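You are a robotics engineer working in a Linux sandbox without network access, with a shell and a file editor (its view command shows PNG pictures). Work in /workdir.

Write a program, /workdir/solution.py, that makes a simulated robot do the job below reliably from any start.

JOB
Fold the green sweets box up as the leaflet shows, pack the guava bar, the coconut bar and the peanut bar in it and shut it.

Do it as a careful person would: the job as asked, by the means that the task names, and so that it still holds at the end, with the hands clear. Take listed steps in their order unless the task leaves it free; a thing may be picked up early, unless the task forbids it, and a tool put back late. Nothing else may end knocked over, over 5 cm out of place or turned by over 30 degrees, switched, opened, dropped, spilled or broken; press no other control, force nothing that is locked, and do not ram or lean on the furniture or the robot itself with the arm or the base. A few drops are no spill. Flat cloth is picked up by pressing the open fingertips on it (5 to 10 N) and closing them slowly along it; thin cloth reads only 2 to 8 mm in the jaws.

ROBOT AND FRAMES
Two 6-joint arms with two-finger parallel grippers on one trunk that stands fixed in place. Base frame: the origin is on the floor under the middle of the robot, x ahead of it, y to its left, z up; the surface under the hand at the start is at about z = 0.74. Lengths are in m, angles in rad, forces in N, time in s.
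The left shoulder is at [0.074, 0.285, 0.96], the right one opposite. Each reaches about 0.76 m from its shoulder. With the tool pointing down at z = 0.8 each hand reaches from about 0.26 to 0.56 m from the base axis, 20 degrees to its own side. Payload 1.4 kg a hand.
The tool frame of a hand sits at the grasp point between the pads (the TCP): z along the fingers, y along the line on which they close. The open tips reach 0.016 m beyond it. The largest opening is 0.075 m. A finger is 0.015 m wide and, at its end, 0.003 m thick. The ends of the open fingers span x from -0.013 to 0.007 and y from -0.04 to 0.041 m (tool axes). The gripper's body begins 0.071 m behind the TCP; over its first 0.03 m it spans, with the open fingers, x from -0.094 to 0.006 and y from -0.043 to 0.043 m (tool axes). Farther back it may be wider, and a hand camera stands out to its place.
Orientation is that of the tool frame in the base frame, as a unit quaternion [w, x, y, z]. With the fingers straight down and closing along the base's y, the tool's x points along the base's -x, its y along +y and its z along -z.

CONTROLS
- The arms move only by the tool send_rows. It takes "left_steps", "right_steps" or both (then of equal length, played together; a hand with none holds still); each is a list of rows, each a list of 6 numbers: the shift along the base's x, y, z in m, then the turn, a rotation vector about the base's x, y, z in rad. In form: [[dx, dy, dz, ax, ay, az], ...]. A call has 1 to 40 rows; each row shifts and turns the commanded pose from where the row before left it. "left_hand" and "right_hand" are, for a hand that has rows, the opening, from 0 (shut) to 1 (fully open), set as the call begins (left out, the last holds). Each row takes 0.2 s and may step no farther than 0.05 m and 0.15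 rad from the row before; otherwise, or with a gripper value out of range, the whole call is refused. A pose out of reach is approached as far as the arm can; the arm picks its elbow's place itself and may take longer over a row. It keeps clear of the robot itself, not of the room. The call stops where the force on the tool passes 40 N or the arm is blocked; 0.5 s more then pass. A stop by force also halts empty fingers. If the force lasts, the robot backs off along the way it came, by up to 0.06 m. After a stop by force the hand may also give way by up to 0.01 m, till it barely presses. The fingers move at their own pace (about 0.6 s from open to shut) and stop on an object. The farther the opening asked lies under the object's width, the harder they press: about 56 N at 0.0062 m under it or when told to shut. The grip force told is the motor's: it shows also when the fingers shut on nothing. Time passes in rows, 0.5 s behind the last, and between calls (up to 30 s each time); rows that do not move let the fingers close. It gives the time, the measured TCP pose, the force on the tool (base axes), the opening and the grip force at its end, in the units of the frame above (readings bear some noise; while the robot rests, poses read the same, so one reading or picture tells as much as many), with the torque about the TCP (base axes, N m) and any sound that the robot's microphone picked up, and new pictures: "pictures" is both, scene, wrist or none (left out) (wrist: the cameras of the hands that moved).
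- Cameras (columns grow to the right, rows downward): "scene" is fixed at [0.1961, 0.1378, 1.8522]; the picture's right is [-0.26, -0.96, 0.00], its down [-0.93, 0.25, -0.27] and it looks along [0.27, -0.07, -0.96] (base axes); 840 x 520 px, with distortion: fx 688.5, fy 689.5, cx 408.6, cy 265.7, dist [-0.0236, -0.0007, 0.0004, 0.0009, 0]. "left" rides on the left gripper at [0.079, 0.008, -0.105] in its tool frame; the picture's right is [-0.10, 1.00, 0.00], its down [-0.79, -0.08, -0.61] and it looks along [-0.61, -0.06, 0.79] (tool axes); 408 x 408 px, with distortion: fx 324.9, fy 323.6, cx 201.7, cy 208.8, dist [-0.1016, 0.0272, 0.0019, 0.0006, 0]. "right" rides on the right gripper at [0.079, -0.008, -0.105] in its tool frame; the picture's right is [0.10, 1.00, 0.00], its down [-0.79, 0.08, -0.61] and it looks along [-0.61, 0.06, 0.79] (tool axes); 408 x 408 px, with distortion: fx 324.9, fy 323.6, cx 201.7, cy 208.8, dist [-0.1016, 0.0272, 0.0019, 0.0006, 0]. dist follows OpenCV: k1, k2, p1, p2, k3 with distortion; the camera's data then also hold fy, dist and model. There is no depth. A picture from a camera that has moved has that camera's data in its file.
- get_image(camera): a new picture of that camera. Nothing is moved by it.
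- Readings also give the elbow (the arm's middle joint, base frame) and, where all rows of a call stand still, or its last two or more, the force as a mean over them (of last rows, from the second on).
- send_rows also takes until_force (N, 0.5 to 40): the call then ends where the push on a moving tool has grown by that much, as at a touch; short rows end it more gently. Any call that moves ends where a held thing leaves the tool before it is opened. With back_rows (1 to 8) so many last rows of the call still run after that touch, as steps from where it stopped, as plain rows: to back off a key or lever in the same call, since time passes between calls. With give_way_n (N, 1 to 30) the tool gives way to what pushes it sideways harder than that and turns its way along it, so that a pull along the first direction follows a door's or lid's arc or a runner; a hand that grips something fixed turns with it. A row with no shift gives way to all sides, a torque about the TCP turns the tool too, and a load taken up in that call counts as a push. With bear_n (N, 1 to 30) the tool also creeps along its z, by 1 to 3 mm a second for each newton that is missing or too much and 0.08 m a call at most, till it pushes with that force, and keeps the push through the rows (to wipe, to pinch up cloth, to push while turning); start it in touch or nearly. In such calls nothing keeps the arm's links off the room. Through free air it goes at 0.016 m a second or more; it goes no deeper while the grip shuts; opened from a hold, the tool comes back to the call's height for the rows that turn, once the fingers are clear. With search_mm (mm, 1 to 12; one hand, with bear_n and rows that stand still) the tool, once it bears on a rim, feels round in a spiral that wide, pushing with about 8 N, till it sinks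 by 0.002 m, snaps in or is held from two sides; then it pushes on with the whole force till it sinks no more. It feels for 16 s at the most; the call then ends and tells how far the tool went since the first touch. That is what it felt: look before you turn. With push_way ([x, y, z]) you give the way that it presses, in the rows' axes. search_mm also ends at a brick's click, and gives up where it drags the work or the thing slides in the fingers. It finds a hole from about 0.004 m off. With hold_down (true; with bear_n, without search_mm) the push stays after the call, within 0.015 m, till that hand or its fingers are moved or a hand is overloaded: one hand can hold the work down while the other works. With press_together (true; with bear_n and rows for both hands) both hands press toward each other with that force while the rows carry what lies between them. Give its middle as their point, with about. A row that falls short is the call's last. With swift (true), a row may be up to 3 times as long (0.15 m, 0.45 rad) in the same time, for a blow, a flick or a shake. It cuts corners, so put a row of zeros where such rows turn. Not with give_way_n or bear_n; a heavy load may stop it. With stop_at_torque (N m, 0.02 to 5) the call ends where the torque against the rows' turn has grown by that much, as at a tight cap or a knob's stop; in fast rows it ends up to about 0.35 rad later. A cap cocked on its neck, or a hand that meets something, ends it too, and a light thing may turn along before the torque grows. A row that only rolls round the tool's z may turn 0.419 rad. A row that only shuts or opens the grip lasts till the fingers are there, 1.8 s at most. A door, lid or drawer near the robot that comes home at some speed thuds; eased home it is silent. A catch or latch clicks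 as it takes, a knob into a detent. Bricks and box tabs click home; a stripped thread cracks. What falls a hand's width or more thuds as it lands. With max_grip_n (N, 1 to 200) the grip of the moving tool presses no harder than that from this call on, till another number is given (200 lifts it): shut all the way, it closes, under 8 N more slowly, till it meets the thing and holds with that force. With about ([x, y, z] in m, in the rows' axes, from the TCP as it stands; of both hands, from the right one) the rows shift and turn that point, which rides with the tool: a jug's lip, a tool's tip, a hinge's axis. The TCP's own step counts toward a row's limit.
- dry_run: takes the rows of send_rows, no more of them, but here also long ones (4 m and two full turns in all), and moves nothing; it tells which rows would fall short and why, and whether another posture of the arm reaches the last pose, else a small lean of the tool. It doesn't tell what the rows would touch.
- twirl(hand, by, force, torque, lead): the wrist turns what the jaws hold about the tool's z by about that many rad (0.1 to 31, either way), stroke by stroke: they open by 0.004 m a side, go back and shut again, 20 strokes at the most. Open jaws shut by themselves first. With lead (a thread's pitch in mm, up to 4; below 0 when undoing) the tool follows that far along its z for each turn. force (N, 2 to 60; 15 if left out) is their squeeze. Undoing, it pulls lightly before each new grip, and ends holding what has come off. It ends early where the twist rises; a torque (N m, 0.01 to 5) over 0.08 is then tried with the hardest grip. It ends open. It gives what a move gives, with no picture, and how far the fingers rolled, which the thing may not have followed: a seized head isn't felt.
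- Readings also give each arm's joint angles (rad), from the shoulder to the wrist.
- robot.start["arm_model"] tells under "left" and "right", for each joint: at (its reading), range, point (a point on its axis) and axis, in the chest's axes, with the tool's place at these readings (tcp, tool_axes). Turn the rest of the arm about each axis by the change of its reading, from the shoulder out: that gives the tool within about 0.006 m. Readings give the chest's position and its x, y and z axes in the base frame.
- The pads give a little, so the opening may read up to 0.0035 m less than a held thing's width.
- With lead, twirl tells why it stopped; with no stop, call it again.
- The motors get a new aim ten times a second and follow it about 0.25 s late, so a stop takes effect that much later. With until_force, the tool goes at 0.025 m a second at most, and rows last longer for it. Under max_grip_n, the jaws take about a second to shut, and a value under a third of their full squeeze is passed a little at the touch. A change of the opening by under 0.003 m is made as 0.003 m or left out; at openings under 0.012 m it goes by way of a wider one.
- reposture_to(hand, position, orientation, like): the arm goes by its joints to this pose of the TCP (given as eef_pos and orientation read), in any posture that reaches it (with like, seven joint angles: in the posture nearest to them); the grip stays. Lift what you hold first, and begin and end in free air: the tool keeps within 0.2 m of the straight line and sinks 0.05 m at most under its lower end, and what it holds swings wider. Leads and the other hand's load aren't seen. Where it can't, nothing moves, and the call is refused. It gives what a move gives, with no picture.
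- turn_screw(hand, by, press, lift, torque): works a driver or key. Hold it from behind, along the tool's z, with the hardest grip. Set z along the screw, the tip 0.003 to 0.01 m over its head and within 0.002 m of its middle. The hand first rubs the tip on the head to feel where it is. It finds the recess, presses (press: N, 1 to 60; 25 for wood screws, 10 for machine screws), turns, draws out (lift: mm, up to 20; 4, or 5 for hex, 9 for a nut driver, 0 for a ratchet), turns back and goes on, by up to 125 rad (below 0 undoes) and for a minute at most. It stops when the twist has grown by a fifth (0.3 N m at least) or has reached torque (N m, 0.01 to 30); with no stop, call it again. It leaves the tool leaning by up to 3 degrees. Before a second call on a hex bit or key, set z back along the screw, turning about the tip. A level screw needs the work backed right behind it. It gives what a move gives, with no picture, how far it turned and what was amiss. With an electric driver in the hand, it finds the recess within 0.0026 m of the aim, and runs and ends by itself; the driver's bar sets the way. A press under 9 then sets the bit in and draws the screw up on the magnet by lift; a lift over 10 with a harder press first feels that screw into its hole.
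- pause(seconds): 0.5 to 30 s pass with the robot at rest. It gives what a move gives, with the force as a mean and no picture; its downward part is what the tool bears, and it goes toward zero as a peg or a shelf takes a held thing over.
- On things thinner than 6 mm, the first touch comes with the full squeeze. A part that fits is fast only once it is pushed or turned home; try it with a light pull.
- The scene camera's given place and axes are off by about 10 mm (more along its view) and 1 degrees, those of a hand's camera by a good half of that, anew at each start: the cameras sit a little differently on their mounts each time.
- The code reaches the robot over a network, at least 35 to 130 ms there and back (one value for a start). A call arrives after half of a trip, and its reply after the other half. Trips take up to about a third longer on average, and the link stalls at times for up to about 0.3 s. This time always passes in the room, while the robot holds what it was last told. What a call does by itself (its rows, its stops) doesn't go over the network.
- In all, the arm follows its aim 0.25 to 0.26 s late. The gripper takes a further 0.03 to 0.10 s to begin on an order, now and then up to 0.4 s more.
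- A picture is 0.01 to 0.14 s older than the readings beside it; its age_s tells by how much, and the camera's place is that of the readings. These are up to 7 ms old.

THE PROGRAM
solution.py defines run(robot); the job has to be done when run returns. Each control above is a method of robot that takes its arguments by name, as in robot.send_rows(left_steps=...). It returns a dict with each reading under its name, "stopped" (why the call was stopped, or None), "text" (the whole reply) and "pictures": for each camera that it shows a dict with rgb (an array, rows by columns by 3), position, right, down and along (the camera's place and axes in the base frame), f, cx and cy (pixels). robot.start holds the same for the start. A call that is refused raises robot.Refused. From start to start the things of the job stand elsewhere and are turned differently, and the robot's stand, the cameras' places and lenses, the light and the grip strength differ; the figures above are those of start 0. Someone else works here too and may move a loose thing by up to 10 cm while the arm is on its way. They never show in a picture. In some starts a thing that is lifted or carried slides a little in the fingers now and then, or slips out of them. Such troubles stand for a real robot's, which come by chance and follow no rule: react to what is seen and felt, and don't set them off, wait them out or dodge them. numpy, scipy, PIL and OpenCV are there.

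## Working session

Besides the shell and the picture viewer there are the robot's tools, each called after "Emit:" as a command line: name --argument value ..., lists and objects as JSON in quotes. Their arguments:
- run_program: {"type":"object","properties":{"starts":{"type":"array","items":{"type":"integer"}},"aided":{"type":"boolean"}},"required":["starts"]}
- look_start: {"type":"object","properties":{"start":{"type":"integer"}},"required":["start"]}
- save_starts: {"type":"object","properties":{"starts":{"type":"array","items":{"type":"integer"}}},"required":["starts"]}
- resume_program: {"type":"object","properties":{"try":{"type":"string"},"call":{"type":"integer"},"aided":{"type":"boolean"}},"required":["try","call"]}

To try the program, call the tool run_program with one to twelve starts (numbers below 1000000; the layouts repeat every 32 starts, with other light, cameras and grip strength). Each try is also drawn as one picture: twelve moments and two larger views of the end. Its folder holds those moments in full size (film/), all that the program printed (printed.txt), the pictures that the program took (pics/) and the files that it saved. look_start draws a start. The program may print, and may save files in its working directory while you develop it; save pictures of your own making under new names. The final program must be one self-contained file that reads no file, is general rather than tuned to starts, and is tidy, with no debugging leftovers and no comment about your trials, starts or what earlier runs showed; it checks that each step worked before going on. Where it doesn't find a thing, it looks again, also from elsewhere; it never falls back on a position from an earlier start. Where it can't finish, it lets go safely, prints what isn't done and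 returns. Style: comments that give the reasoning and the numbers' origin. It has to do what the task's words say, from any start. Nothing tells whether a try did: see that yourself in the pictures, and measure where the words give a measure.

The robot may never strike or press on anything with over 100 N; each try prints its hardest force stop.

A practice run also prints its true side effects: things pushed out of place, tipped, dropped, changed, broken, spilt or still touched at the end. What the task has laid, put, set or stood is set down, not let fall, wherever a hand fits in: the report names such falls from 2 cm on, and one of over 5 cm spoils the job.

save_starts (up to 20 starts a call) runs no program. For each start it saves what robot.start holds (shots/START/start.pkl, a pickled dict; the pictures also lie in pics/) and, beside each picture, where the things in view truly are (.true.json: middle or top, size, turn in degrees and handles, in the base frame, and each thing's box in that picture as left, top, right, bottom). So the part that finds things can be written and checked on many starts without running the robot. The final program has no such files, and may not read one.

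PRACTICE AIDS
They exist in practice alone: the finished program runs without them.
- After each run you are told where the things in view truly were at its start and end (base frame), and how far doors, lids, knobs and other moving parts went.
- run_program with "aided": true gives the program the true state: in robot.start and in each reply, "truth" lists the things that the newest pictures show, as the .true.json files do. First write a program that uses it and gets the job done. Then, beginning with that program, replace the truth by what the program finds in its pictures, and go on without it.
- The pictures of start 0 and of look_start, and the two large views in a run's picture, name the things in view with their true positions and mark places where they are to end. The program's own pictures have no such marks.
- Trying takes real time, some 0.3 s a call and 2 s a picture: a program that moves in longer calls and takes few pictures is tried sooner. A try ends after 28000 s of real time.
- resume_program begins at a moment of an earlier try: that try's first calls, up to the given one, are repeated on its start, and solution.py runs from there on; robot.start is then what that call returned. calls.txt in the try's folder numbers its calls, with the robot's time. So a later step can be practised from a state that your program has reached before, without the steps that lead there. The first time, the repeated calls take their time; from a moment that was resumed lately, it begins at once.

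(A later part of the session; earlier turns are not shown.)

```bash
cd /workdir; cat src/70_fold.py src/90_run.py
```

```text
# ---------------------------------------------------------------- folding
#
# A crease springs back to about 0.64 of its greatest bend less 10 degrees, and friction holds it within
# 19 degrees of that. So a panel stays upright once it has been bent to about 150 degrees.

def pry(job, arm, crease, x, edge, pitch):
    """Lift the free edge of a flat panel far enough for a fingertip to get under it later.

    One open finger stands on the next panel and holds it down. The other one, on the table, closes on
    the card's cut edge, and takes it along as the hand rocks over on the first.
    """
    job.working = {crease: 17}
    worker, out = Hand(job, arm), vec(0, np.sign(edge), 0)
    heel, upright = vec(x, edge, CARD) - out * 70, hand(180, pitch)

    def rocked(angle, up=-1, force=25, share=0.75):
        """`share` of the force rests on the standing finger."""
        tilt = turn(cross(out, UP) * np.radians(angle))
        half = tilt @ out * 37.5
        return pose(heel + half + UP * up, tilt @ upright, -force * UP, cross(half * (2 * share - 1), force * UP))

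    flat, top = -2.3, 38            # at first the outer finger is lower by the card's thickness
    worker.approach(rocked(flat, 80, 0), rocked(flat, 30, 0), opening=75)
    worker.go(rocked(flat, 6, 0), step=8)
    worker.settle()
    # A sliding fingertip chatters, which adds 10 N; and the squeeze must stay within the standing finger's friction.
    worker.go(rocked(flat, force=0), rocked(flat, force=19), step=6)
    worker.go(opening=58, max_grip_n=9, wait=7)
    if arm.width < 61:
        raise Trouble("the finger missed the card's edge")
    worker.go(rocked(flat, share=0.9), ramp=7)
    worker.go(rocked(flat, share=1), *(rocked(angle, share=1.1) for angle in np.linspace(5, top, 4)), step=5,
              opening=58, max_grip_n=13)
    worker.go(rocked(top, force=12, share=1), opening=75, max_grip_n=200, wait=1)
    worker.go(rocked(top, 0, 0), rocked(0.7 * top, 15, 0), rocked(0, 60, 0), step=15, ramp=7)


def raise_walls(job):
    """Bend the front wall far inward and keep it there, which holds the blank while the back wall follows."""
    left, right, now = Hand(job, job.left), Hand(job, job.right), job.box.angles
    job.working = {"front": 88, "back": 82, "lid": 0, "tuck": 18} | {("front ear", side): -25 for side in SIDES}

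    def at(x, y, z, lean):
        return pose((x, y, z), hand(180, 0, lean))

    def against(panel, x, y, angles, lean, force=0, off=2):
        place, inward = on_panel(panel, x, y, angles, off)
        return pose((*place[:2], max(place[2], 3)), hand(180, 0, lean), inward * force)

    def on_front(angle, out=42, lean=-45, force=3):
        return against("front", 30, -56.6 - out, {"front": angle}, lean, force)

    def on_back(angle, out, lean, force, lid=0):
        return against("lid" if lid else "back", 0, 56.6 + out, {"back": angle, "lid": lid}, lean, force)

    right.hold_down(0, 35, hand(180, 0, 35), 20)
    left.approach(at(30, -135, 90, -45), at(30, -135, 50, -45), opening=0)
    left.go(at(30, -130, 10, -48), step=15)
    left.settle()
    left.go(at(30, -124, 4, -48), at(30, -107, 4, -48), step=6)
    left.go(on_front(24, 52, -48, 2), *(on_front(angle, 45) for angle in (38, 50, 70, 90)),
            *map(on_front, (110, 130, 150, 165)), on_front(175, 35, -52, 10), step=10)
    if job.left.pose()[0][2] < 11:
        raise Trouble("the front wall did not come along")
    job.box = job.box.bent({"front": 148})
    right.lift_off(40)

    # The fingertip gets under the tuck flap, carries it up with lid and back wall, and slides down to that wall.
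    beyond = against("tuck", 0, 298, now, 52, off=16)
    right.approach(at(0, 200, beyond[0][2] + 65, 40), shifted(beyond, z=32))
    right.go(beyond, step=15)
    right.go(against("tuck", 0, 290, now, 52, off=18), against("tuck", 0, 272, now, 52, off=12), step=4)
    rising = ((3, 3, 9), (10, 8, 6), (20, 12, 3), (30, 14, 2), (45, 15, 2), (60, 15, 2), (75, 15, 2))
    right.go(*(against("tuck", 0, 272, {"back": back, "lid": lid, "tuck": 22}, 52, 1, off)
               for back, lid, off in rising if back > now["back"]), step=15)
    right.go(on_back(80, 160, 52, 1.4, lid=13), on_back(85, 100, 52, 2.2, lid=10), on_back(90, 50, 50, 4.4), step=15)
    right.go(on_back(105, 50, 45, 4.4), on_back(120, 50, 40, 4.4), on_back(133, 50, 30, 6), step=10)
    left.go(on_front(175, 35, -47, 10), step=8)             # leaning less, it leaves the lid more room
    right.go(on_back(140, 52, 25, 10), on_back(150, 52, 20, 15), step=8, wait=25)
    right.go(on_back(140, 52, 25, 5), on_back(125, 52, 35, 1), on_back(100, 52, 45, 0), on_back(70, 52, 58, 0), step=12)
    right.go(at(0, 180, 90, 50), at(0, 260, 150, 20))
    left.go(on_front(145, force=4), *(on_front(angle, force=0) for angle in (120, 95, 70)), at(30, -110, 80, -40),
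            step=12)


# For an ear's angle: how to turn the hand (body, leans) so that it keeps clear of the walls, the lid and its wing.
EAR_HANDS = {"front ear": np.array([(0, 12, 10, -17), (45, 25, 15, -8), (90, 32, 15, 0), (120, 35, 12, 0),
                                    (165, 35, 10, 0)]),
             "back ear": np.array([(-35, 70, 38, -10), (0, 65, 38, -6), (30, 50, 36, -6), (60, 35, 33, -12),
                                   (90, 22, 25, -20), (120, 18, 10, -22), (165, 18, 0, -25)])}


def ears_to_fold(job, side):
    return [ear for ear in EAR_HANDS if job.box.angles[ear, side] < 68]


def fold_ears(job, side):
    """Swing the ears of one side inward with a fingertip, while the other hand holds the other side down."""
    worker, holder = hands_at(job, side)
    job.working = {(ear, side): 90 for ear in EAR_HANDS}
    job.working |= {wall: job.box.angles[wall] - 8 for wall in ("front", "back")}      # the push tips them outward

    def on_ear(ear, angle, off=5, force=0, out=40):
        y = 56.6 + 24 if ear == "back ear" else -56.6 - 18     # a higher push would tip the wall before the ear
        place, inward = on_panel((ear, RIGHT), 79.8 + out, y, job.box.angles | {(ear, RIGHT): angle}, off)
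        angles, *turns = EAR_HANDS[ear].T
        axes = hand(*(np.interp(angle, angles, column) for column in turns))
        return pose((*place[:2], max(place[2], 16)), axes, inward * force)

    holder.hold_down(125, -8, hand(150, 30, -12))
    for ear in ears_to_fold(job, side):
        first = min(-25, job.box.angles[ear, side] - 5)
        outside = on_ear(ear, first, 12, out=75)
        worker.approach(shifted(outside, x=35, y=-12, z=50), outside, step=25, opening=0)
        worker.go(on_ear(ear, first, 12), step=25)
        swing = (-15, 0, 20, 45, 70, 90, 110, 130, 145, 155)
        worker.go(*(on_ear(ear, angle, force=1.5 + angle / 100) for angle in swing), step=10, wait=15)
        clear = on_ear(ear, 45, 10, out=70)
        worker.go(on_ear(ear, 140, force=1), on_ear(ear, 115), on_ear(ear, 90, 8), on_ear(ear, 60, 10), clear, step=15)
        worker.go(shifted(clear, x=50, z=55))
    holder.lift_off(60)


def on_inner(outer, top, inner, leans, opening=0, out=None, force=1.2):
    """The inner finger on a side's inner wall, `out` from its crease, or with its flank under the wall's edge."""
    slant = np.radians(max(0, 106 - leans[0] - outer - top - inner))
    angles = {("outer", RIGHT): outer, ("top", RIGHT): top, ("inner", RIGHT): inner}
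    place, inward = on_panel(("inner", RIGHT), 152.9 + (out or 61.7 - 25 * np.cos(slant)), -8, angles,
                             2 + 25 * np.sin(slant))
    axes = hand(90, *leans)
    return pose(place + axes[:, 1] * np.sign(axes[0, 1]) * opening / 2, axes,
                inward * force * (1 if inward[0] < 0 else UP))


def raise_side(job, side):
    """Bend a flat side up so that it stays off the table. One hand tips the box to let a fingertip under it."""
    worker, holder = hands_at(job, side)
    job.working = {("outer", side): 35, ("top", side): 4, ("inner", side): 3} | ({} if job.locked else {"front": 88})
    held, low = holder.pinch_front(28), hand(90, 48, -10)
    worker.go(pose((255, -22, 110), low), pose((255, -22, 60), low), pose((240, -22, 20), low), opening=0)
    worker.settle()
    holder.go(shifted(held, z=30), step=10)
    worker.go(pose((232, -22, 7), low), pose((198, -22, 6), low), step=7)
    holder.go(held, shifted(held, force=-12 * UP), step=8, wait=1)
    worker.go(on_inner(12, 4, 4, (48, -10)), on_inner(25, 8, 8, (48, -12)), step=8)
    rising = [on_inner(40, 10, 8, (48, -15)), on_inner(56, 10, 8, (42, -20)), on_inner(76, 10, 8, (35, -20))]
    worker.go(*rising, step=14, wait=3)
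    worker.go(*map(shifted, rising[1::-1]), pose((215, -8, 50), low), pose((255, -22, 110), low), step=20)
    holder.let_go()


def pinch_back_ear(holder):
    """Take the back ear, swung 18 degrees outward to pass the front ear, and set the back wall upright by it."""
    def on_ear(back):
        angles = {"back": back, ("back ear", RIGHT): 72}
        place = on_panel(("back ear", RIGHT), 79.8 + 38, 56.6 + 29, angles, -CARD / 2)[0]
        return pose(place, rot_x(back - 90) @ rot_z(18) @ hand(90, 0, -43))

    holder.pinch(on_ear(holder.job.box.angles["back"]), 45)
    holder.go(on_ear(90), step=5)
    holder.job.box = holder.job.box.bent({"back": 90, ("back ear", holder.side): 72})


def roll_over(worker):
    """Bend a raised side upright, over the ears and down inside, till it hangs between the open fingers."""
    outer, top, inner = (worker.job.box.angles[name, worker.side] for name in ("outer", "top", "inner"))

    def on_outer(angle, lean, off=2):
        place, axes = on_panel(("outer", RIGHT), 83.2 + 45, -8, {("outer", RIGHT): angle}, off)[0], hand(90, lean, -25)
        return pose(place - axes[:, 1] * np.sign(axes[0, 1]) * 29, axes)

    if top + inner < 60:
        low = hand(90, 48, -10)
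        worker.approach(pose((255, -8, 110), low), pose((225, -8, 40), low), opening=0)
        worker.go(on_inner(12, 4, 4, (48, -10)), on_inner(25, 8, 8, (48, -12)), on_inner(40, 10, 8, (48, -15)),
                  on_inner(56, 10, 8, (42, -20)), step=14)
        # The fingers open: the outer one backs the outer wall while the inner one bends the rest over and down.
        worker.go(on_inner(60, 10, 8, (42, -20), 58), opening=58, step=12)
        worker.go(on_inner(78, 10, 8, (35, -25), 58), on_inner(90, 12, 8, (28, -30), 58, force=2),
                  on_inner(90, 38, 10, (18, -33), 58, force=3.5), step=12)
    else:
        # A side that has been rolled before is curled already, and only has to be set upright.
        first = max(25, outer - 25)
        outside = on_outer(first, 45, 12)
        worker.approach(shifted(outside, x=40, z=80), shifted(outside, x=20), opening=58)
        worker.go(on_outer(first, 45), on_outer(75, 40), on_outer(90, 25), step=10)
    worker.go(on_inner(90, 62, 14, (8, -30), 58, 38, 3.5), on_inner(90, 66, 36, (4, -28), 58, 41, 3), step=9)
    worker.go(on_inner(90, 70, 55, (2, -28), 50, 45, 3), opening=50, step=8)
    worker.go(on_inner(90, 78, 64, (0, -28), 42, 50, 2), opening=42, step=8)


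def fold_side(job, side):
    """Roll a raised side over the ears, squeeze it double, and draw its two tabs into the floor's slots."""
    worker, holder = hands_at(job, side)
    job.working = {("outer", side): 55, ("top", side): 55, ("inner", side): 65}     # as it springs open if not fast
    if job.locked:
        holder.pinch_front(28)
    else:
        job.working |= {"back": 90, "front": 90, ("back ear", -side): 72}
        pinch_back_ear(holder)
    holder.press(12)
    roll_over(worker)

    def astride(x, z, force=0):
        return pose((x, -3, z), hand(90, 0, -28), -force * UP)

    worker.go(astride(72, 10), opening=36, step=6)
    for height, grip in ((12, 8), (28, 12), (28, 6), (28, 15)):
        worker.go(astride(79, height), opening=0, max_grip_n=45, wait=6)        # a limit makes the jaws shut gently
        if not 2 * CARD < worker.arm.width < 5 * CARD:
            raise Trouble("the side wall did not fold double")
        holder.press(0)
        # With a light grip the fingers slide down the wall, and friction takes its inner half along.
        worker.go(opening=0, max_grip_n=grip, wait=2)
        for force in (10, 15, 20, 25):
            if job.clicks < 2 and worker.arm.pose()[0][2] > 8:
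                worker.go(astride(79, height, force), ramp=5, wait=1)
        worker.go(astride(79, height), ramp=8)
        if job.clicks >= 2:
            break
        worker.go(astride(79, 28), opening=15, max_grip_n=200, step=8)
    if not job.clicks:
        raise Trouble("the side wall's tabs did not click")
    job.lock(side)
    worker.go(opening=35, max_grip_n=200, wait=2)
    worker.go(shifted(astride(80, 90), y=-39), step=15)
    holder.let_go(24)


def fold_wing(job, side):
    """Swing a wing of the standing lid inward, and squeeze it against the lid to set its crease."""
    worker, holder = hands_at(job, side)
    job.working = {("wing", side): 88, "lid": 0}

    def on_wing(angle, out, lid, body, force=0, off=3):
        """The front finger on the wing; the other stays behind the lid, and backs it."""
        angles = {"back": 90, "lid": lid, ("wing", RIGHT): angle}
        place, inward = on_panel(("wing", RIGHT), 72.1 + out, 171.4, angles, off)
        return pose(place + rot_z(body) @ vec(0, 29, 0), rot_z(body) @ hand(0, 50), inward * force)

    def astride(opening, inward=40):
        place = on_panel("lid", 72.1 - inward, 171.4, {"back": 90, "lid": -2}, 2)[0]
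        return pose(place - (0, opening / 2, 0), hand(0, 50))

    holder.pinch_front(10)
    holder.press(12)
    outside = on_wing(0, 70, -4, 8, off=18)
    aside = pose((175, 0, 130), outside[1])
    worker.approach(aside, pose((165, outside[0][1] - 10, 110), outside[1]), opening=58, step=25)
    worker.go(on_wing(0, 44, -4, 8, off=14), step=25)
    worker.settle()
    worker.go(on_wing(0, 44, -2, 10), on_wing(20, 44, 10, 12, 1.5), on_wing(45, 40, 11, 10, 2),
              on_wing(70, 37, 6, 3, 2.5), on_wing(90, 35, 0, 0, 2.5), on_wing(110, 35, -3, 0, 2.5),
              on_wing(125, 36, -4, 0, 2.5), step=10)
    for opening, wait in ((30, 1), (13, 4), (28, 1)):
        worker.go(astride(opening), opening=opening, step=10, wait=wait)
    worker.go(astride(28, 10), astride(28, -20), step=8)
    worker.go(shifted(aside, -5, 50), aside)
    holder.let_go()


def bend_tuck(job):
    """Take the tuck flap by its end and turn it about its crease. A mere push would bend the lid instead."""
    worker, now = Hand(job, job.right), job.box.angles
    job.working = {"lid": 0, "tuck": 50}

    def on_tuck(lid, tuck, most, force=0):
        place = on_panel("tuck", 0, 229.1 + 32, {"back": 90, "lid": lid, "tuck": tuck}, -CARD / 2)[0]
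        return pose(place, rot_x(min(lid + tuck, most)) @ hand(180, 30), -force * UP)

    # Fingers that come in level would bring the wrist too near the robot's body.
    worker.pinch(on_tuck(now["lid"], now["tuck"], 65), 55)
    keys = np.linspace((now["lid"], now["tuck"]), (0, 98), 6)[1:]
    worker.go(*(on_tuck(lid, tuck, 92, 2.5) for lid, tuck in keys), step=8, wait=5)
    worker.go(on_tuck(0, 60, 92), step=8)
    worker.let_go(45)


def shut_lid(job):
    """Hold the tuck flap far bent between the fingers while the lid swings over, and press the lid home."""
    (worker, backstop), first = hands_at(job, RIGHT), job.box.angles["lid"]
    job.working = {"lid": 90, "tuck": 88}

    def fingers(place, finger, opening, pitch, force):
        """The front (-1) or the rear (1) fingertip at this place, with the fingers pitched backward."""
        return pose(place - rot_x(pitch) @ vec(0, finger * opening / 2, 0), rot_x(pitch) @ hand(180, 22), force)

    def on_tuck(lid, tuck, opening, out=34, force=3, off=1):
        """A lid that has been down before leans from the first, and so do the way and the push."""
        lean = max(0, first) * np.interp(tuck, (90, 128), (1, 0.2 if lid < 30 else 0))
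        place = on_panel("tuck", 0, 229.1 + out, {"back": 90, "lid": lid + lean, "tuck": tuck}, off)[0]
        pitch = np.interp(lid, (0, 10, 26, 67), (10, 3, 3, 38))
        return fingers(place, -1, opening, pitch, rot_x(lean) @ UP * -force)

    def on_lid(lid, opening, pitch, force=2):
        place, inward = on_panel("lid", 0, 193, {"back": 90, "lid": lid}, 1)
        return fingers(place, 1, opening, pitch, inward * force)

    # The light box would slide away from the push on the flap, so the other hand stands behind it.
    behind, aside = pose((10, 68, 40), hand(90, 58)), pose((160, 70, 110), hand(90, 40, -10))
    job.travel(backstop.arm, backstop.placed(aside), opening=0)
    backstop.approach(shifted(behind, 100, 10, 25))
    backstop.go(shifted(behind, y=9), behind, step=12)
    backstop.settle()
    origin, stop, backward = job.box.place, backstop.arm.pose()[0], job.box.axes[:, 1]

    def bend(*poses, **options):
        """The backstop is soft too, and the box follows it. A leaning lid also takes up the 4 mm between them."""
        worker.insist(*poses, step=8, **options)
        job.box.place = origin + backward * (max(0, (backstop.arm.pose()[0] - stop) @ backward) + 4 * (first > 20))

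    if first < 72:
        start = min(0, first), min(job.box.angles["tuck"], 45)
        over = shifted(on_tuck(*start, 60, 40, off=10), z=20)
        job.travel(worker.arm, worker.placed(shifted(over, x=100, z=25)), opening=60)
        worker.approach(over, step=25)
        # The push aims at the lid's crease, so that the lid bears it like a strut and only the flap gives way.
        worker.go(on_tuck(*start, 60, 40, 0), on_tuck(3, 75, 60, 38), step=8)
        bend(on_tuck(5, 90, 60, 38), on_tuck(8, 108, 60, 36))
        bend(on_tuck(14, 118, 42), opening=42)
        # 110 degrees take the flap's edge past the front wall; the rest allows for fingers that sit too high.
        bend(on_tuck(24, 128, 31), opening=31)
        if worker.arm.grip < 0.8:       # the bent flap pushes back with about 3 N
            raise Trouble("the tuck flap is not between the fingers")
        # The fingers may open only when the flap's edge is down behind the front wall.
        worker.insist(*(on_tuck(lid, 128, 31) for lid in (36, 44, 52, 60, 68)), step=7)
        worker.go(on_lid(70, 50, 22, 4), opening=50, step=6, ramp=8)
    else:
        job.travel(worker.arm, worker.placed(on_lid(55, 60, 8, 0)), opening=60)
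    worker.go(on_lid(78, 60, 8), on_lid(90, 60, 0), on_lid(90, 60, 0, 8), opening=60, step=6)
    # Only friction holds the lid down: let go quickly, it would bounce up behind the finger.
    worker.go(on_lid(90, 60, 0, 0), on_lid(82, 60, 0, 0), step=1, ramp=0.8)
    worker.go(on_lid(70, 60, 0, 0), step=4)
    worker.go(pose((40, -60, 140), hand(180, 22)))
    backstop.go(shifted(behind, y=9), shifted(behind, 100, 10, 25), aside, step=20)


# ---------------------------------------------------------------- the job

def prepare(job):
    """Find everything, make room, lay the blank crosswise and calibrate the arms there."""
    job.retry("find the blank", Job.get_bearings)
    choose_stations(job)
    job.ensure("lay the blank crosswise", lambda: is_at(job, job.crosswise), slide_blank, tries=9)
    job.retry("calibrate the arms", lambda job: job.calibrate(job.find_bars(), job.LOOKS))
    make_room(job, needed_room(job, job.box.spot[None]))


def stands(job, *creases, least):
    """Whether these creases are seen bent by at least so much. None rests beyond 115 degrees unless it is caught."""
    return all(least < job.box.angles[crease] < 115 for crease in creases)


def fold_walls(job):
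    for _ in range(3):
        for arm, crease, x, edge, pitch in ((job.left, "front", -28, -119.4, 16), (job.right, "tuck", 0, 286.3, 0)):
            job.ensure(f"lift the {crease}'s edge", lambda: job.box.angles[crease] > 11,
                       lambda job: pry(job, arm, crease, x, edge, pitch))
        job.attempt("raise the walls", raise_walls)
        if stands(job, "front", "back", least=55):
            return
    raise Trouble("it did not work to raise the walls")


def set_straight(job):
    """Bring the box within reach of both hands, its lid pointing away. A lowered lid leaves nothing to take it by."""
    job.ensure("set the box straight", lambda: is_at(job, job.lengthwise, 24, 7) or job.box.angles["lid"] > 20,
               carry_box)


def fold_sides(job):
    job.find_bars()
    make_room(job, needed_room(job))
    for side in SIDES:
        job.ensure("fold the ears in", lambda: not ears_to_fold(job, side),
                   lambda job: fold_ears(job, side), before=set_straight)
    for side in SIDES:
        job.ensure("raise a side", lambda: job.box.angles["outer", side] > 18,
                   lambda job: raise_side(job, side), before=set_straight)
        job.ensure("fold a side wall", lambda: ("outer", side) in job.locked,
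                   lambda job: fold_side(job, side), before=set_straight)


def pack_bars(job):
    for name in BARS:
        job.ensure(f"pack the {name} bar", lambda: name in job.packed, lambda job: pack(job, name),
                   before=set_straight, after=Job.find_bars, tries=6)


def shut_box(job):
    def shut():
        """The lid lies flush, and its tuck flap is inside the front wall."""
        return job.box.angles["lid"] > 87 and job.box.angles["tuck"] > 70

    def step(job):
        (bend_tuck if job.box.angles["lid"] < 15 and job.box.angles["tuck"] < 36 else shut_lid)(job)

    for side in SIDES:
        job.ensure("fold a wing in", lambda: stands(job, ("wing", side), least=78),
                   lambda job: fold_wing(job, side), before=set_straight)
    job.ensure("shut the lid", shut, step, before=set_straight, tries=8)


def run(robot):
    job = Job(robot)
    steps = [("lay the blank ready", prepare), ("raise the front and back walls", fold_walls),
             ("fold the side walls", fold_sides), ("pack the bars", pack_bars), ("shut the box", shut_box)]
    for number, (_, step) in enumerate(steps):
        try:
            step(job)
        except Trouble as trouble:
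            job.withdraw()
            print(f"Stopped: {trouble}. Not done: {'; '.join(what for what, _ in steps[number:])}.")
            return
    print("The box is folded, packed and shut.")
```

```bash
cd /workdir; cat src/50_job.py src/40_move.py
```

```text
# ---------------------------------------------------------------- keeping track of things

class Job(Rig):
    """What the robot knows of the things on the table, and the looking that keeps it up to date."""

    def __init__(self, robot):
        super().__init__(robot)
        self.box, self.table = Box(0, 0, 0), None
        self.crosswise = self.lengthwise = None     # the spots at which the box is worked on
        self.bars = {}              # those on the table
        self.packed = {}            # those in the box, as points in its frame
        self.surveys = 0
        self.locked = set()         # creases that the finished side walls hold fast
        self.working = {}           # the creases that the present step bends, and their expected angles
        self.tips, self.sightings = {}, []

    # ---- where the hands may go

    def heights(self, without=None):
        """A map of how high things stand, a little widened."""
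        heights = np.where(self.table.room > 8, 0, UNKNOWN)
        for thing in (self.box, *(bar for name, bar in self.bars.items() if name != without)):
            points = thing.points()
            np.maximum.at(heights, cell_of(points), np.where(points[:, 2] > 2 * CARD, points[:, 2] + 3, 0))
        return ndimage.maximum_filter(heights, 3)

    def allows(self, arm, goal, heights, opening=75, give=3):
        """Whether the hand reaches this pose and is clear of everything there."""
        camera = goal[0] + goal[1] @ arm.bracket[0]
        if camera[0] < np.interp(camera[2], (100, 125, 250), (205, 170, 100)):
            return False            # the robot keeps a low camera that far ahead of its body
        return too_low(goal, heights, opening) <= 0 and arm.solve(goal[:2], give=give) is not None

    def travel(self, arm, goal, **options):
        """Go to a pose by way of a height that clears the bars and the box."""
        place, axes = arm.pose(arm.goal)
        heights = ndimage.maximum_filter(self.heights(), 7)
        heights[heights == UNKNOWN] = 0
        way = np.linspace(place, goal[0], 12) * (1, 1, 0)
        needed = max(too_low(pose(point, turned), heights) for point in way for turned in (axes, goal[1]))
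        height = np.clip(needed + 25, 60, 265)
        over = pose((*goal[0][:2], max(goal[0][2], height)), goal[1])
        return self.move(arm, self.risen(arm, height), over, goal, **options)

    def risen(self, arm, height):
        place, axes = arm.pose(arm.goal)
        return pose((*place[:2], max(place[2], height)), axes)

    def rest(self, arm):
        """Take a hand out of the other's way."""
        goal = pose((300, 420 * arm.side, 230), DOWN)
        if length(arm.pose(arm.goal)[0] - goal[0]) > 20:
            self.travel(arm, goal)

    def withdraw(self):
        """Set down or let go what the hands hold, draw the hands back along their fingers, and take them aside."""
        def ease(arm):
            place, axes = arm.pose(arm.goal)
            self.move(arm, pose((*place[:2], 8) if holds_bar(arm) else place, axes), step=8)

        def release(arm):
            arm.carries = None
            self.move(arm, opening=arm.width + (14 if arm.width > 30 else 24), max_grip_n=200, wait=2)

        def draw_back(arm):
            place, axes = arm.pose(arm.goal)
            if place[2] < 170:
                self.move(arm, pose(place + 60 * unit(UP * 0.3 - axes[:, 2]), axes), step=12)

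        # A hand that pinches a panel goes last, or the light box may come along with the other; else the lower one.
        # A stop leaves the command up to 10 mm off, hence the settling.
        for arm in sorted(self.arms, key=lambda arm: (0.5 < arm.width < 2 * CARD, -arm.pose()[0][2])):
            for stage in (ease, release, draw_back, draw_back, self.rest, self.settle):
                with suppress(Trouble):         # the next stage starts from wherever the hand has got to
                    stage(arm)

    # ---- looking

    def survey(self):
        """Views of the whole table, from higher up than the box's lid can stand, and from other places each time."""
        views, aside = [], (0, 30, -30)[self.surveys % 3]
        self.surveys += 1
        self.move_both(*([self.risen(arm, 200)] for arm in self.arms))
        for x, y, lean in ((250, 130, 8), (250, 380, 8), (380, 380, -10), (380, 130, -10)):
            stations = [[pose((x, y * arm.side + aside, 255), hand(0, lean))] for arm in self.arms]
            views += self.move_both(*stations, opening=75, look=True)
        return views

    def doubts(self):
        """By how many degrees each crease may have moved unasked: friction holds it only within a band."""
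        return {name: 5 if abs(angle) > 6 else 2 for name, angle in self.box.angles.items() if name not in self.locked}

    def look(self, expected):
        """Take the hands to either side of the box, and see where it is and how the expected creases stand."""
        guesses = self.box.bent(expected), self.box
        x, y, yaw = self.box.spot
        tall = [point[1] for guess in guesses for point in guess.faces() if point[2] > 100]
        stations = []
        for arm in self.arms:
            out = max([170] + [(end - y) * arm.side + 100 for end in tall])
            axes = hand(-0.5 * arm.side * heading(vec(90, out)), -15, 15 * arm.side)
            stations.append([self.risen(arm, 100), pose((np.clip(x - 90, 280, 340), y + arm.side * out, 190), axes)])
        views = self.move_both(*stations, opening=75, look=True)
        fit = self.see(views, guesses, expected)
        if not fit.holds():
            fit = self.see(views, [search_box(views, box, yaw + np.arange(-60, 61, 4)) for box in guesses], expected)
        if not fit.holds():
            views = self.survey()
            fit = self.see(views, [search_box(views, box, range(0, 360, 4)) for box in guesses], expected)
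        if not fit.holds(0.5):
            raise Trouble("the box is not to be seen")
        self.box = fit.box.bent({"lid": min(fit.box.angles["lid"], 90)})
        hanging = ("lid", "tuck", ("wing", LEFT), ("wing", RIGHT))
        if min(self.box.angles[name] for name in hanging) > 65:
            # A lid that is nearly down has little outline of its own, and its flaps have none, so the fit strays.
            # Comparing it held at a few angles tells shut from ajar.
            trials = (self.box.bent(dict(zip(hanging, (lid, 179 - lid, 89, 89)))) for lid in (90, 82, 74, 66))
            fits = (fit_box(views, trial, {}, 4, reaches=(7, 5, 4, 3, 3)) for trial in trials)
            self.box = max(fits, key=lambda fit: fit.score - fit.missing).box

    def see(self, views, guesses, unsure):
        """The best fit of the box to the views. Creases that are unsure, or seem amiss, are tried at other angles."""
        doubts = self.doubts() | dict.fromkeys(unsure, 8)
        best, tried = max((fit_box(views, guess, doubts) for guess in guesses), key=lambda fit: fit.score), set()
        while crease := next((name for name in doubts if name not in tried and name in (*unsure, *best.amiss)), None):
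            tried.add(crease)
            branches = [{name: guess.angles[name] for name in doubts if hangs_on(name, crease)} for guess in guesses]
            step = 10 if len(branches[0]) > 1 else 20       # a panel that carries others sweeps farther
            for angles in branches + [{crease: angle} for angle in range(-20, 101, step)]:
                if max(abs(angle - best.box.angles[name]) for name, angle in angles.items()) > step / 2:
                    trial = fit_box(views, best.box.bent(angles), doubts | {crease: 8}, reaches=(9, 6, 4, 3, 3))
                    if trial.score > best.score + 3 and trial.box.angles[crease] < 115:     # no crease rests beyond
                        best = trial
        return best

    def confirm(self, views, loose=4):
        """Before or during a step: the box must still be where it was, within about `loose` mm."""
        fit = fit_box(views, self.box, self.doubts(), loose, reaches=(4 * loose, 2 * loose, 7, 5, 4, 3, 3))
        if fit.holds(0.5, 40):
            self.box = Box(*fit.box.spot, self.box.angles)
        elif fit.missing > 60 and not fit.holds(0.3, 0):
            raise Trouble("the box is not where it was")

    def lock(self, side):
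        """With a side's tabs home, all that it encloses stands square."""
        self.locked |= {"front", "back"} | {(name, side) for name in ("outer", "top", "inner", "front ear", "back ear")}
        self.box, self.working, self.clicks = self.box.bent(dict.fromkeys(self.locked, 90)), {}, 0

    # ---- trying things

    def tried(self, what, step):
        """Run a step, and get the hands clear if it goes wrong. Returns whether it ran to its end."""
        try:
            step(self)
            return True
        except Trouble as trouble:
            print(f"Trouble on the way to {what}: {trouble}.")
            self.withdraw()
            return False

    def attempt(self, what, step):
        """Run a step and see what has come of it. The step notes in `working` how its creases are to stand."""
        self.working = {}
        self.tried(what, step)
        self.retry("see the box", lambda job: job.look(job.working))
        self.working = {}

    def ensure(self, what, done, step, before=None, after=None, tries=4):
        """Attempt a step till it is seen to be done."""
        for _ in range(tries):
            if before and not done():
                before(self)
            if not done():
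                self.attempt(what, step)
                if after:
                    self.retry(what, after)
        if not done():
            raise Trouble(f"it did not work to {what}")

    def retry(self, what, step):
        if not any(self.tried(what, step) for _ in range(3)):
            raise Trouble(f"it did not work to {what}")

    # ---- calibrating

    # Hand turns like those of the work to come: the body's heading inward, the lean forward and outward.
    LOOKS = ((0, 0, 10), (-55, -10, 15), (60, -10, 28), (0, -30, 0), (0, -10, 45), (90, 0, 45), (-90, 0, 48),
             (-25, -15, 30), (90, -25, 22), (-70, -22, 0), (30, 5, 0))

    def calibrate(self, views, looks):
        """Look at the flat blank with each hand turned in these ways, and fit the arms' errors to all seen so far."""
        views, heights = list(views), ndimage.maximum_filter(self.heights(), 9)
        for arm in self.arms:
            self.rest(self.other(arm))
            shift, camera = arm.mount()
            middle = self.box.place + self.box.axes @ vec(0, 45, 0) + vec(0, 40 * arm.side, 0)
            for body, forward, outward in looks:
                axes = hand(-body * arm.side, forward, outward * arm.side)
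                place = middle - axes @ (shift + 300 * camera @ unit(vec(0, -0.3, 1)))
                place[2] = max(place[2], 90)
                home = unit(vec(400, 200 * arm.side, place[2]) - place)
                goals = (pose(place + home * distance, axes) for distance in range(0, 201, 40))
                goal = next((goal for goal in goals if self.allows(arm, goal, heights, give=8)), None)
                if goal:
                    views += self.move(arm, goal, opening=75, wait=1, look=True)
        self.rest(self.right)
        sightings = [sighting for view in views if (sighting := Sighting(view, self.box)).good]
        sets = self.sightings + [(self.box.spot, sightings)]
        spots, agree = calibrate(self.arms, sets, self.tips)
        if len(sightings) < len(views) / 2 or agree[-1] < 0.75:
            raise Trouble("the views of the blank do not agree")
        self.box, self.sightings = Box(*spots[-1]), sets

    def get_bearings(self):
        """Find the blank, the table's free room and the bars, and calibrate the arms roughly."""
        views = self.survey()
        for arm in self.arms:
            own = [view for view in views if view.arm is arm]
            arm.table_colour, self.tips[arm] = table_colour(own), find_fingertips(own)
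        self.box = search_box(views, Box(0, 0, 0), range(0, 360, 4))
        self.table = Table(views, self.box)
        self.calibrate(views, self.LOOKS[:3])
        self.table = Table(views, self.box)
        self.find_bars(views)

    def find_bars(self, views=None):
        """Find the bars that are not yet packed, looking again from elsewhere if need be. Returns the views."""
        for least in (1, 1, 0.6):       # a bar stands out by 1.6 or more, unless a part of it is hidden
            views = views or self.survey()
            unseen = [name for name in BARS if name not in self.packed and self.find_bar(name, views) < least]
            if not unseen:
                return views
            views = None
        raise Trouble(f"the {unseen[0]} bar is not to be seen")

    def find_bar(self, name, views):
        """Note where a bar is likeliest to be, in the box or on the table. Returns by how much it stands out."""
        inside = (np.abs((CELLS - self.box.place) @ self.box.axes)[..., :2] < (65, 45)).all(2) & bool(self.locked)
        bar, contrast = search_bar(views, name, inside)
        if contrast > 1:                # anything else in the box stands out by 0.5 at most
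            self.packed[name] = (bar.points() - self.box.place) @ self.box.axes
            self.bars.pop(name, None)
            return contrast
        # At the map's rim, a strip of the floor beside the table may look like a white wrapper.
        reach = np.minimum(*(length(CELLS - arm.points[0] * (1, 1, 0)) for arm in self.arms))
        on_table = (reach < 700) & (np.abs(CELLS[..., 1]) < 610) & (self.table.support > 15)
        # So may the leaflet's margin to a camera that is too bright, which is therefore asked last.
        for asked in ([view for view in views if name != "coconut" or not view.too_bright] or views, views):
            self.bars[name], contrast = search_bar(asked, name, on_table)
            if contrast > 1.8:
                break
        return contrast


class Hand:
    """One arm at work on the box. Its poses are given in the box's frame, and mirrored for the left side."""

    def __init__(self, job, arm, side=RIGHT):
        self.job, self.arm, self.side = job, arm, side

    def placed(self, local, box=None):
        (place, axes, push), box = local, box or self.job.box
        mirror = box.axes * (self.side, 1, 1)
        return pose(box.place + mirror @ place, mirror @ axes * (1, self.side, 1),
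                    mirror @ push[:3], mirror @ push[3:] * self.side)

    def go(self, *poses, **options):
        return self.job.move(self.arm, *map(self.placed, poses), **options)

    def approach(self, *poses, **options):
        """Go to where a touch begins, and see from there that nobody has moved the box meanwhile."""
        self.job.confirm(self.go(*poses, look=True, **options))
        self.go(poses[-1])
        self.settle()

    def settle(self):
        self.job.settle(self.arm)

    def insist(self, *poses, **options):
        """Go through poses against card that gives way, and push harder till the hand is within 3 mm of the last."""
        self.go(*poses, **options)
        for _ in range(4):
            place, axes = self.arm.pose(self.arm.goal)
            miss = place - self.arm.pose()[0]
            if length(miss) < 3:
                break
            # These are 0.7 of the arm's stiffness, in N a mm.
            self.job.move(self.arm, pose(place, axes, self.arm.push[:3] + np.clip(miss, -10, 10) * (0.12, 0.12, 0.35)))

    def hold_down(self, x, y, axes, force=18):
        """Press the shut fingertips on a flat panel."""
        self.approach(pose((x, y, 90), axes), pose((x, y, 28), axes), opening=0)
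        self.go(pose((x, y, 1), axes), pose((x, y, 1), axes, -force * UP), step=6)

    def lift_off(self, up=50):
        place, axes = self.arm.pose(self.arm.goal)
        self.job.move(self.arm, pose(place, axes), pose(place + UP * up, axes), step=10, ramp=6)

    def pinch(self, local, opening):
        """Come in along the fingers, with them on either side of an upright panel, and shut them on it."""
        place, axes, _ = local
        self.job.travel(self.arm, self.placed(pose(place - axes[:, 2] * 130, axes)), opening=opening)
        self.approach(pose(place - axes[:, 2] * 70, axes))
        self.go(local, step=15)
        self.settle()
        self.go(local, opening=0, wait=3)
        if not 0.5 < self.arm.width < 3 * CARD:
            raise Trouble("the fingers missed the card")

    def pinch_front(self, x, lean=45):
        """Take the front wall by its upper third, and set it upright. Returns the hand's pose."""
        axes, height = hand(180, lean), 50 if self.job.packed else 42      # two layers of bars are 37 mm high
        y = on_panel("front", x, -56.6 - height, self.job.box.angles, -CARD / 2)[0][1]
        self.pinch(pose((x, y, height), axes), 45)
        self.go(pose((x, -57, height), axes), step=6)
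        return pose((x, -57, height), axes)

    def press(self, force):
        """Stay where the hand is, and push down with this force."""
        self.job.move(self.arm, pose(*self.arm.pose(self.arm.goal), -force * UP), ramp=6)

    def let_go(self, opening=30):
        place, axes = self.arm.pose(self.arm.goal)
        self.press(0)
        self.job.move(self.arm, opening=opening, wait=2)
        self.job.move(self.arm, pose(place - axes[:, 2] * 70, axes), step=15)
        self.job.move(self.arm, pose(place - axes[:, 2] * 130, axes))


def hands_at(job, side):
    """With the lid away from the robot: the hand on this side of the box, and the other."""
    own, other = (job.right, job.left)[::side]
    return Hand(job, own, side), Hand(job, other, -side)


# ---------------------------------------------------------------- moving

def pose(place, axes, force=(0, 0, 0), torque=(0, 0, 0)):
    """Where the fingertips are to be, the tool's axes, and what they are to exert there (N and N mm)."""
    return vec(*place), axes, vec(*force, *torque)


def shifted(start, x=0, y=0, z=0, force=(0, 0, 0)):
    return pose(start[0] + (x, y, z), start[1], force)


class Rig:
    """Both arms: turns the poses that the hands are really to take into rows, and keeps the readings."""

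    FAST = 35                       # mm a row through free air

    def __init__(self, robot):
        self.robot = robot
        self.left, self.right = self.arms = [Arm(name, robot.start) for name in ("left", "right")]
        self.clicks = 0

    def other(self, arm):
        return self.left if arm is self.right else self.right

    def path(self, arm, poses, step=FAST, ramp=4):
        """Joint readings and pushes along straight lines through the poses, by `step` mm and `ramp` N a row."""
        goals = [(arm.goal, arm.push)]
        place, axes = arm.pose(arm.goal)
        here = np.r_[place, hand_angles(axes)]
        for place, axes, wanted in poses:
            there, push = np.r_[place, hand_angles(axes)], goals[-1][1]
            # A row may turn 8.6 degrees; slow moves turn more slowly in proportion.
            count = int(max(length((there - here)[:3]) / step, length((there - here)[3:]) / min(6.3, step * 0.7),
                            length((wanted - push)[:3]) / ramp)) + 1
            for share in np.arange(1, count + 1) / count:
                between = here + (there - here) * share
                q = arm.solve((between[:3], hand(*between[3:])), goals[-1][0])
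                if q is None:
                    raise Trouble(f"the {arm.name} hand cannot reach {place.round()}")
                goals.append((q, push + (wanted - push) * share))
            here = there
        return goals[1:] or goals

    def play(self, goals, openings=(), wait=0, look=False, **options):
        """Run the arms' lists of goals together; with `look`, return their cameras' views at the end.

        An arm that is pressing on something takes part, so that it keeps its command.
        """
        goals = {arm: [(arm.goal, arm.push)] for arm in self.arms if arm.push.any()} | goals
        options |= {arm.name + "_hand": float(np.clip(width / 75, 0, 1)) for arm, width in dict(openings).items()}
        total, done = max(map(len, goals.values())) + wait + look, 0
        while done < total:
            # Before the first row and after each: how many goals are done, and what the arms have been told.
            stages = [(done, {arm: (arm.goal, arm.push, arm.command) for arm in goals})]
            rows = {arm: [] for arm in goals}
            while done < total and len(stages) <= 36:
                steps = {arm: arm.advance(*path[min(done, len(path) - 1)]) for arm, path in goals.items()}
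                # A row may step 0.05 m and 0.15 rad.
                parts = int(max(max(length(row[:3]) / 0.048, length(row[3:]) / 0.145) for row in steps.values())) + 1
                done += 1
                for left in range(parts, 0, -1):
                    told = {arm: last + (arm.command - last) / left for arm, (*_, last) in stages[-1][1].items()}
                    stages.append((done, {arm: (arm.goal, arm.push, told[arm]) for arm in goals}))
                    for arm in goals:
                        rows[arm].append((steps[arm] / parts).tolist())
            call = {arm.name + "_steps": rows[arm] for arm in goals} | options
            reply, done = self.send(call | ({"pictures": "wrist"} if look and done == total else {}), stages)
        return [View(arm, reply["pictures"][arm.name]) for arm in goals] if look else None

    def send(self, call, stages):
        """Send rows, and keep track of the commands if the call ends early. Returns the reply and the goals done."""
        def end_at(row):
            done, told = stages[min(row, len(stages) - 1)]
            for arm, state in told.items():
                arm.goal, arm.push, arm.command = state
            return done

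        try:
            reply = self.robot.send_rows(**call)
        except self.robot.Refused as refusal:
            end_at(0)
            raise Trouble(f"a move was refused: {refusal}")
        for arm in self.arms:
            arm.read(reply)
        self.clicks += (reply.get("heard") or "").count("click")
        if reply["stopped"]:
            # After a stop, the robot takes the measured poses for its commands.
            done = end_at(int((re.findall(r"row (\d+)", reply["stopped"]) or [1])[0]))
            for arm in stages[0][1]:
                arm.forget_command()
            # Card that springs out from between the fingers ends a call too; that does no harm.
            if "left the tool" not in reply["stopped"] or any(arm.carries for arm in stages[0][1]):
                raise Trouble("a hand was stopped on its way")
            return reply, done - 1
        if short := re.search(r"\(row (\d+):.*?short by ([\d.]+) m and ([\d.]+) rad", reply["text"]):
            # A row that falls short is the call's last. A few degrees alone do not matter.
            done = end_at(int(short[1]))
            if float(short[2]) > 0.002 or float(short[3]) > 0.08:
                raise Trouble("a hand could not get where it was sent")
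            return reply, done
        return reply, stages[-1][0]

    def move(self, arm, *poses, step=FAST, ramp=4, opening=None, **options):
        return self.play({arm: self.path(arm, poses, step, ramp)}, () if opening is None else {arm: opening}, **options)

    def move_both(self, lefts, rights, step=FAST, ramp=4, opening=None, **options):
        goals = {arm: self.path(arm, poses, step, ramp) for arm, poses in zip(self.arms, (lefts, rights))}
        return self.play(goals, () if opening is None else dict.fromkeys(self.arms, opening), **options)

    def settle(self, arm):
        """In free air: take out what the hand is off its goal, down to the 2 mm by which the joints stick."""
        for _ in range(4):
            miss, distance = arm.goal - arm.q, length(arm.pose()[0] - arm.pose(arm.goal)[0])
            if distance < 2 and np.abs(miss).max() < 0.02:
                break
            if distance > 20:
                raise Trouble(f"something is in the {arm.name} hand's way")
            # Rows are steps from the last command, so the next one makes up for what is taken off it here.
            arm.command = arm.command - 0.6 * miss
            arm.lead = np.clip(arm.lead + 0.6 * miss, -arm.FRICTION, arm.FRICTION)
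            self.move(arm)
```

```bash
cd /workdir; cat dev/x; cat dev/inject.py; grep -n -i "trouble\|way" runs/088_start165/printed.txt | head -40
```

```text
#!/bin/bash
cd /workdir; { echo "exec(open('/workdir/dev/ld.py').read())"; cat; } > /tmp/an$$.py; OPENBLAS_NUM_THREADS=1 python /tmp/an$$.py; rm /tmp/an$$.py
_done=set()
def _kind(): return int(abs(TAP.log[0]['right_eef_pos'][0])*1e4)%2
_go=Hand.go
def _go2(self,*poses,**o):
    import sys
    name=sys._getframe(1).f_code.co_name
    if name=='fold_side' and o.get('opening')==0 and poses and 'side' not in _done and bool(self.job.locked)==bool(_kind()):
        _done.add('side'); _go(self,*poses,**(o|{'opening':22,'wait':0}))
        for a in self.job.arms: a.forget_command()
        raise Trouble('INJECTED stop, locked %d'%len(self.job.locked))
    if name=='shut_lid' and len(poses)==3 and o.get('opening')==60 and 'lid' not in _done and _kind():
        _done.add('lid'); _go(self,poses[0],**o); raise Trouble('INJECTED lid')
    return _go(self,*poses,**o)
Hand.go=_go2
_pd=put_down
def put_down(job,arm,goal,opening=58):
    if opening==50 and 'pack' not in _done and not _kind() and job.packed: _done.add('pack'); raise Trouble('INJECTED pack')
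    return _pd(job,arm,goal,opening)
1:troubles 4 | Stopped: it did not work to fold a side wall. Not done: fold the side walls; pack the bars; shut the box.
```

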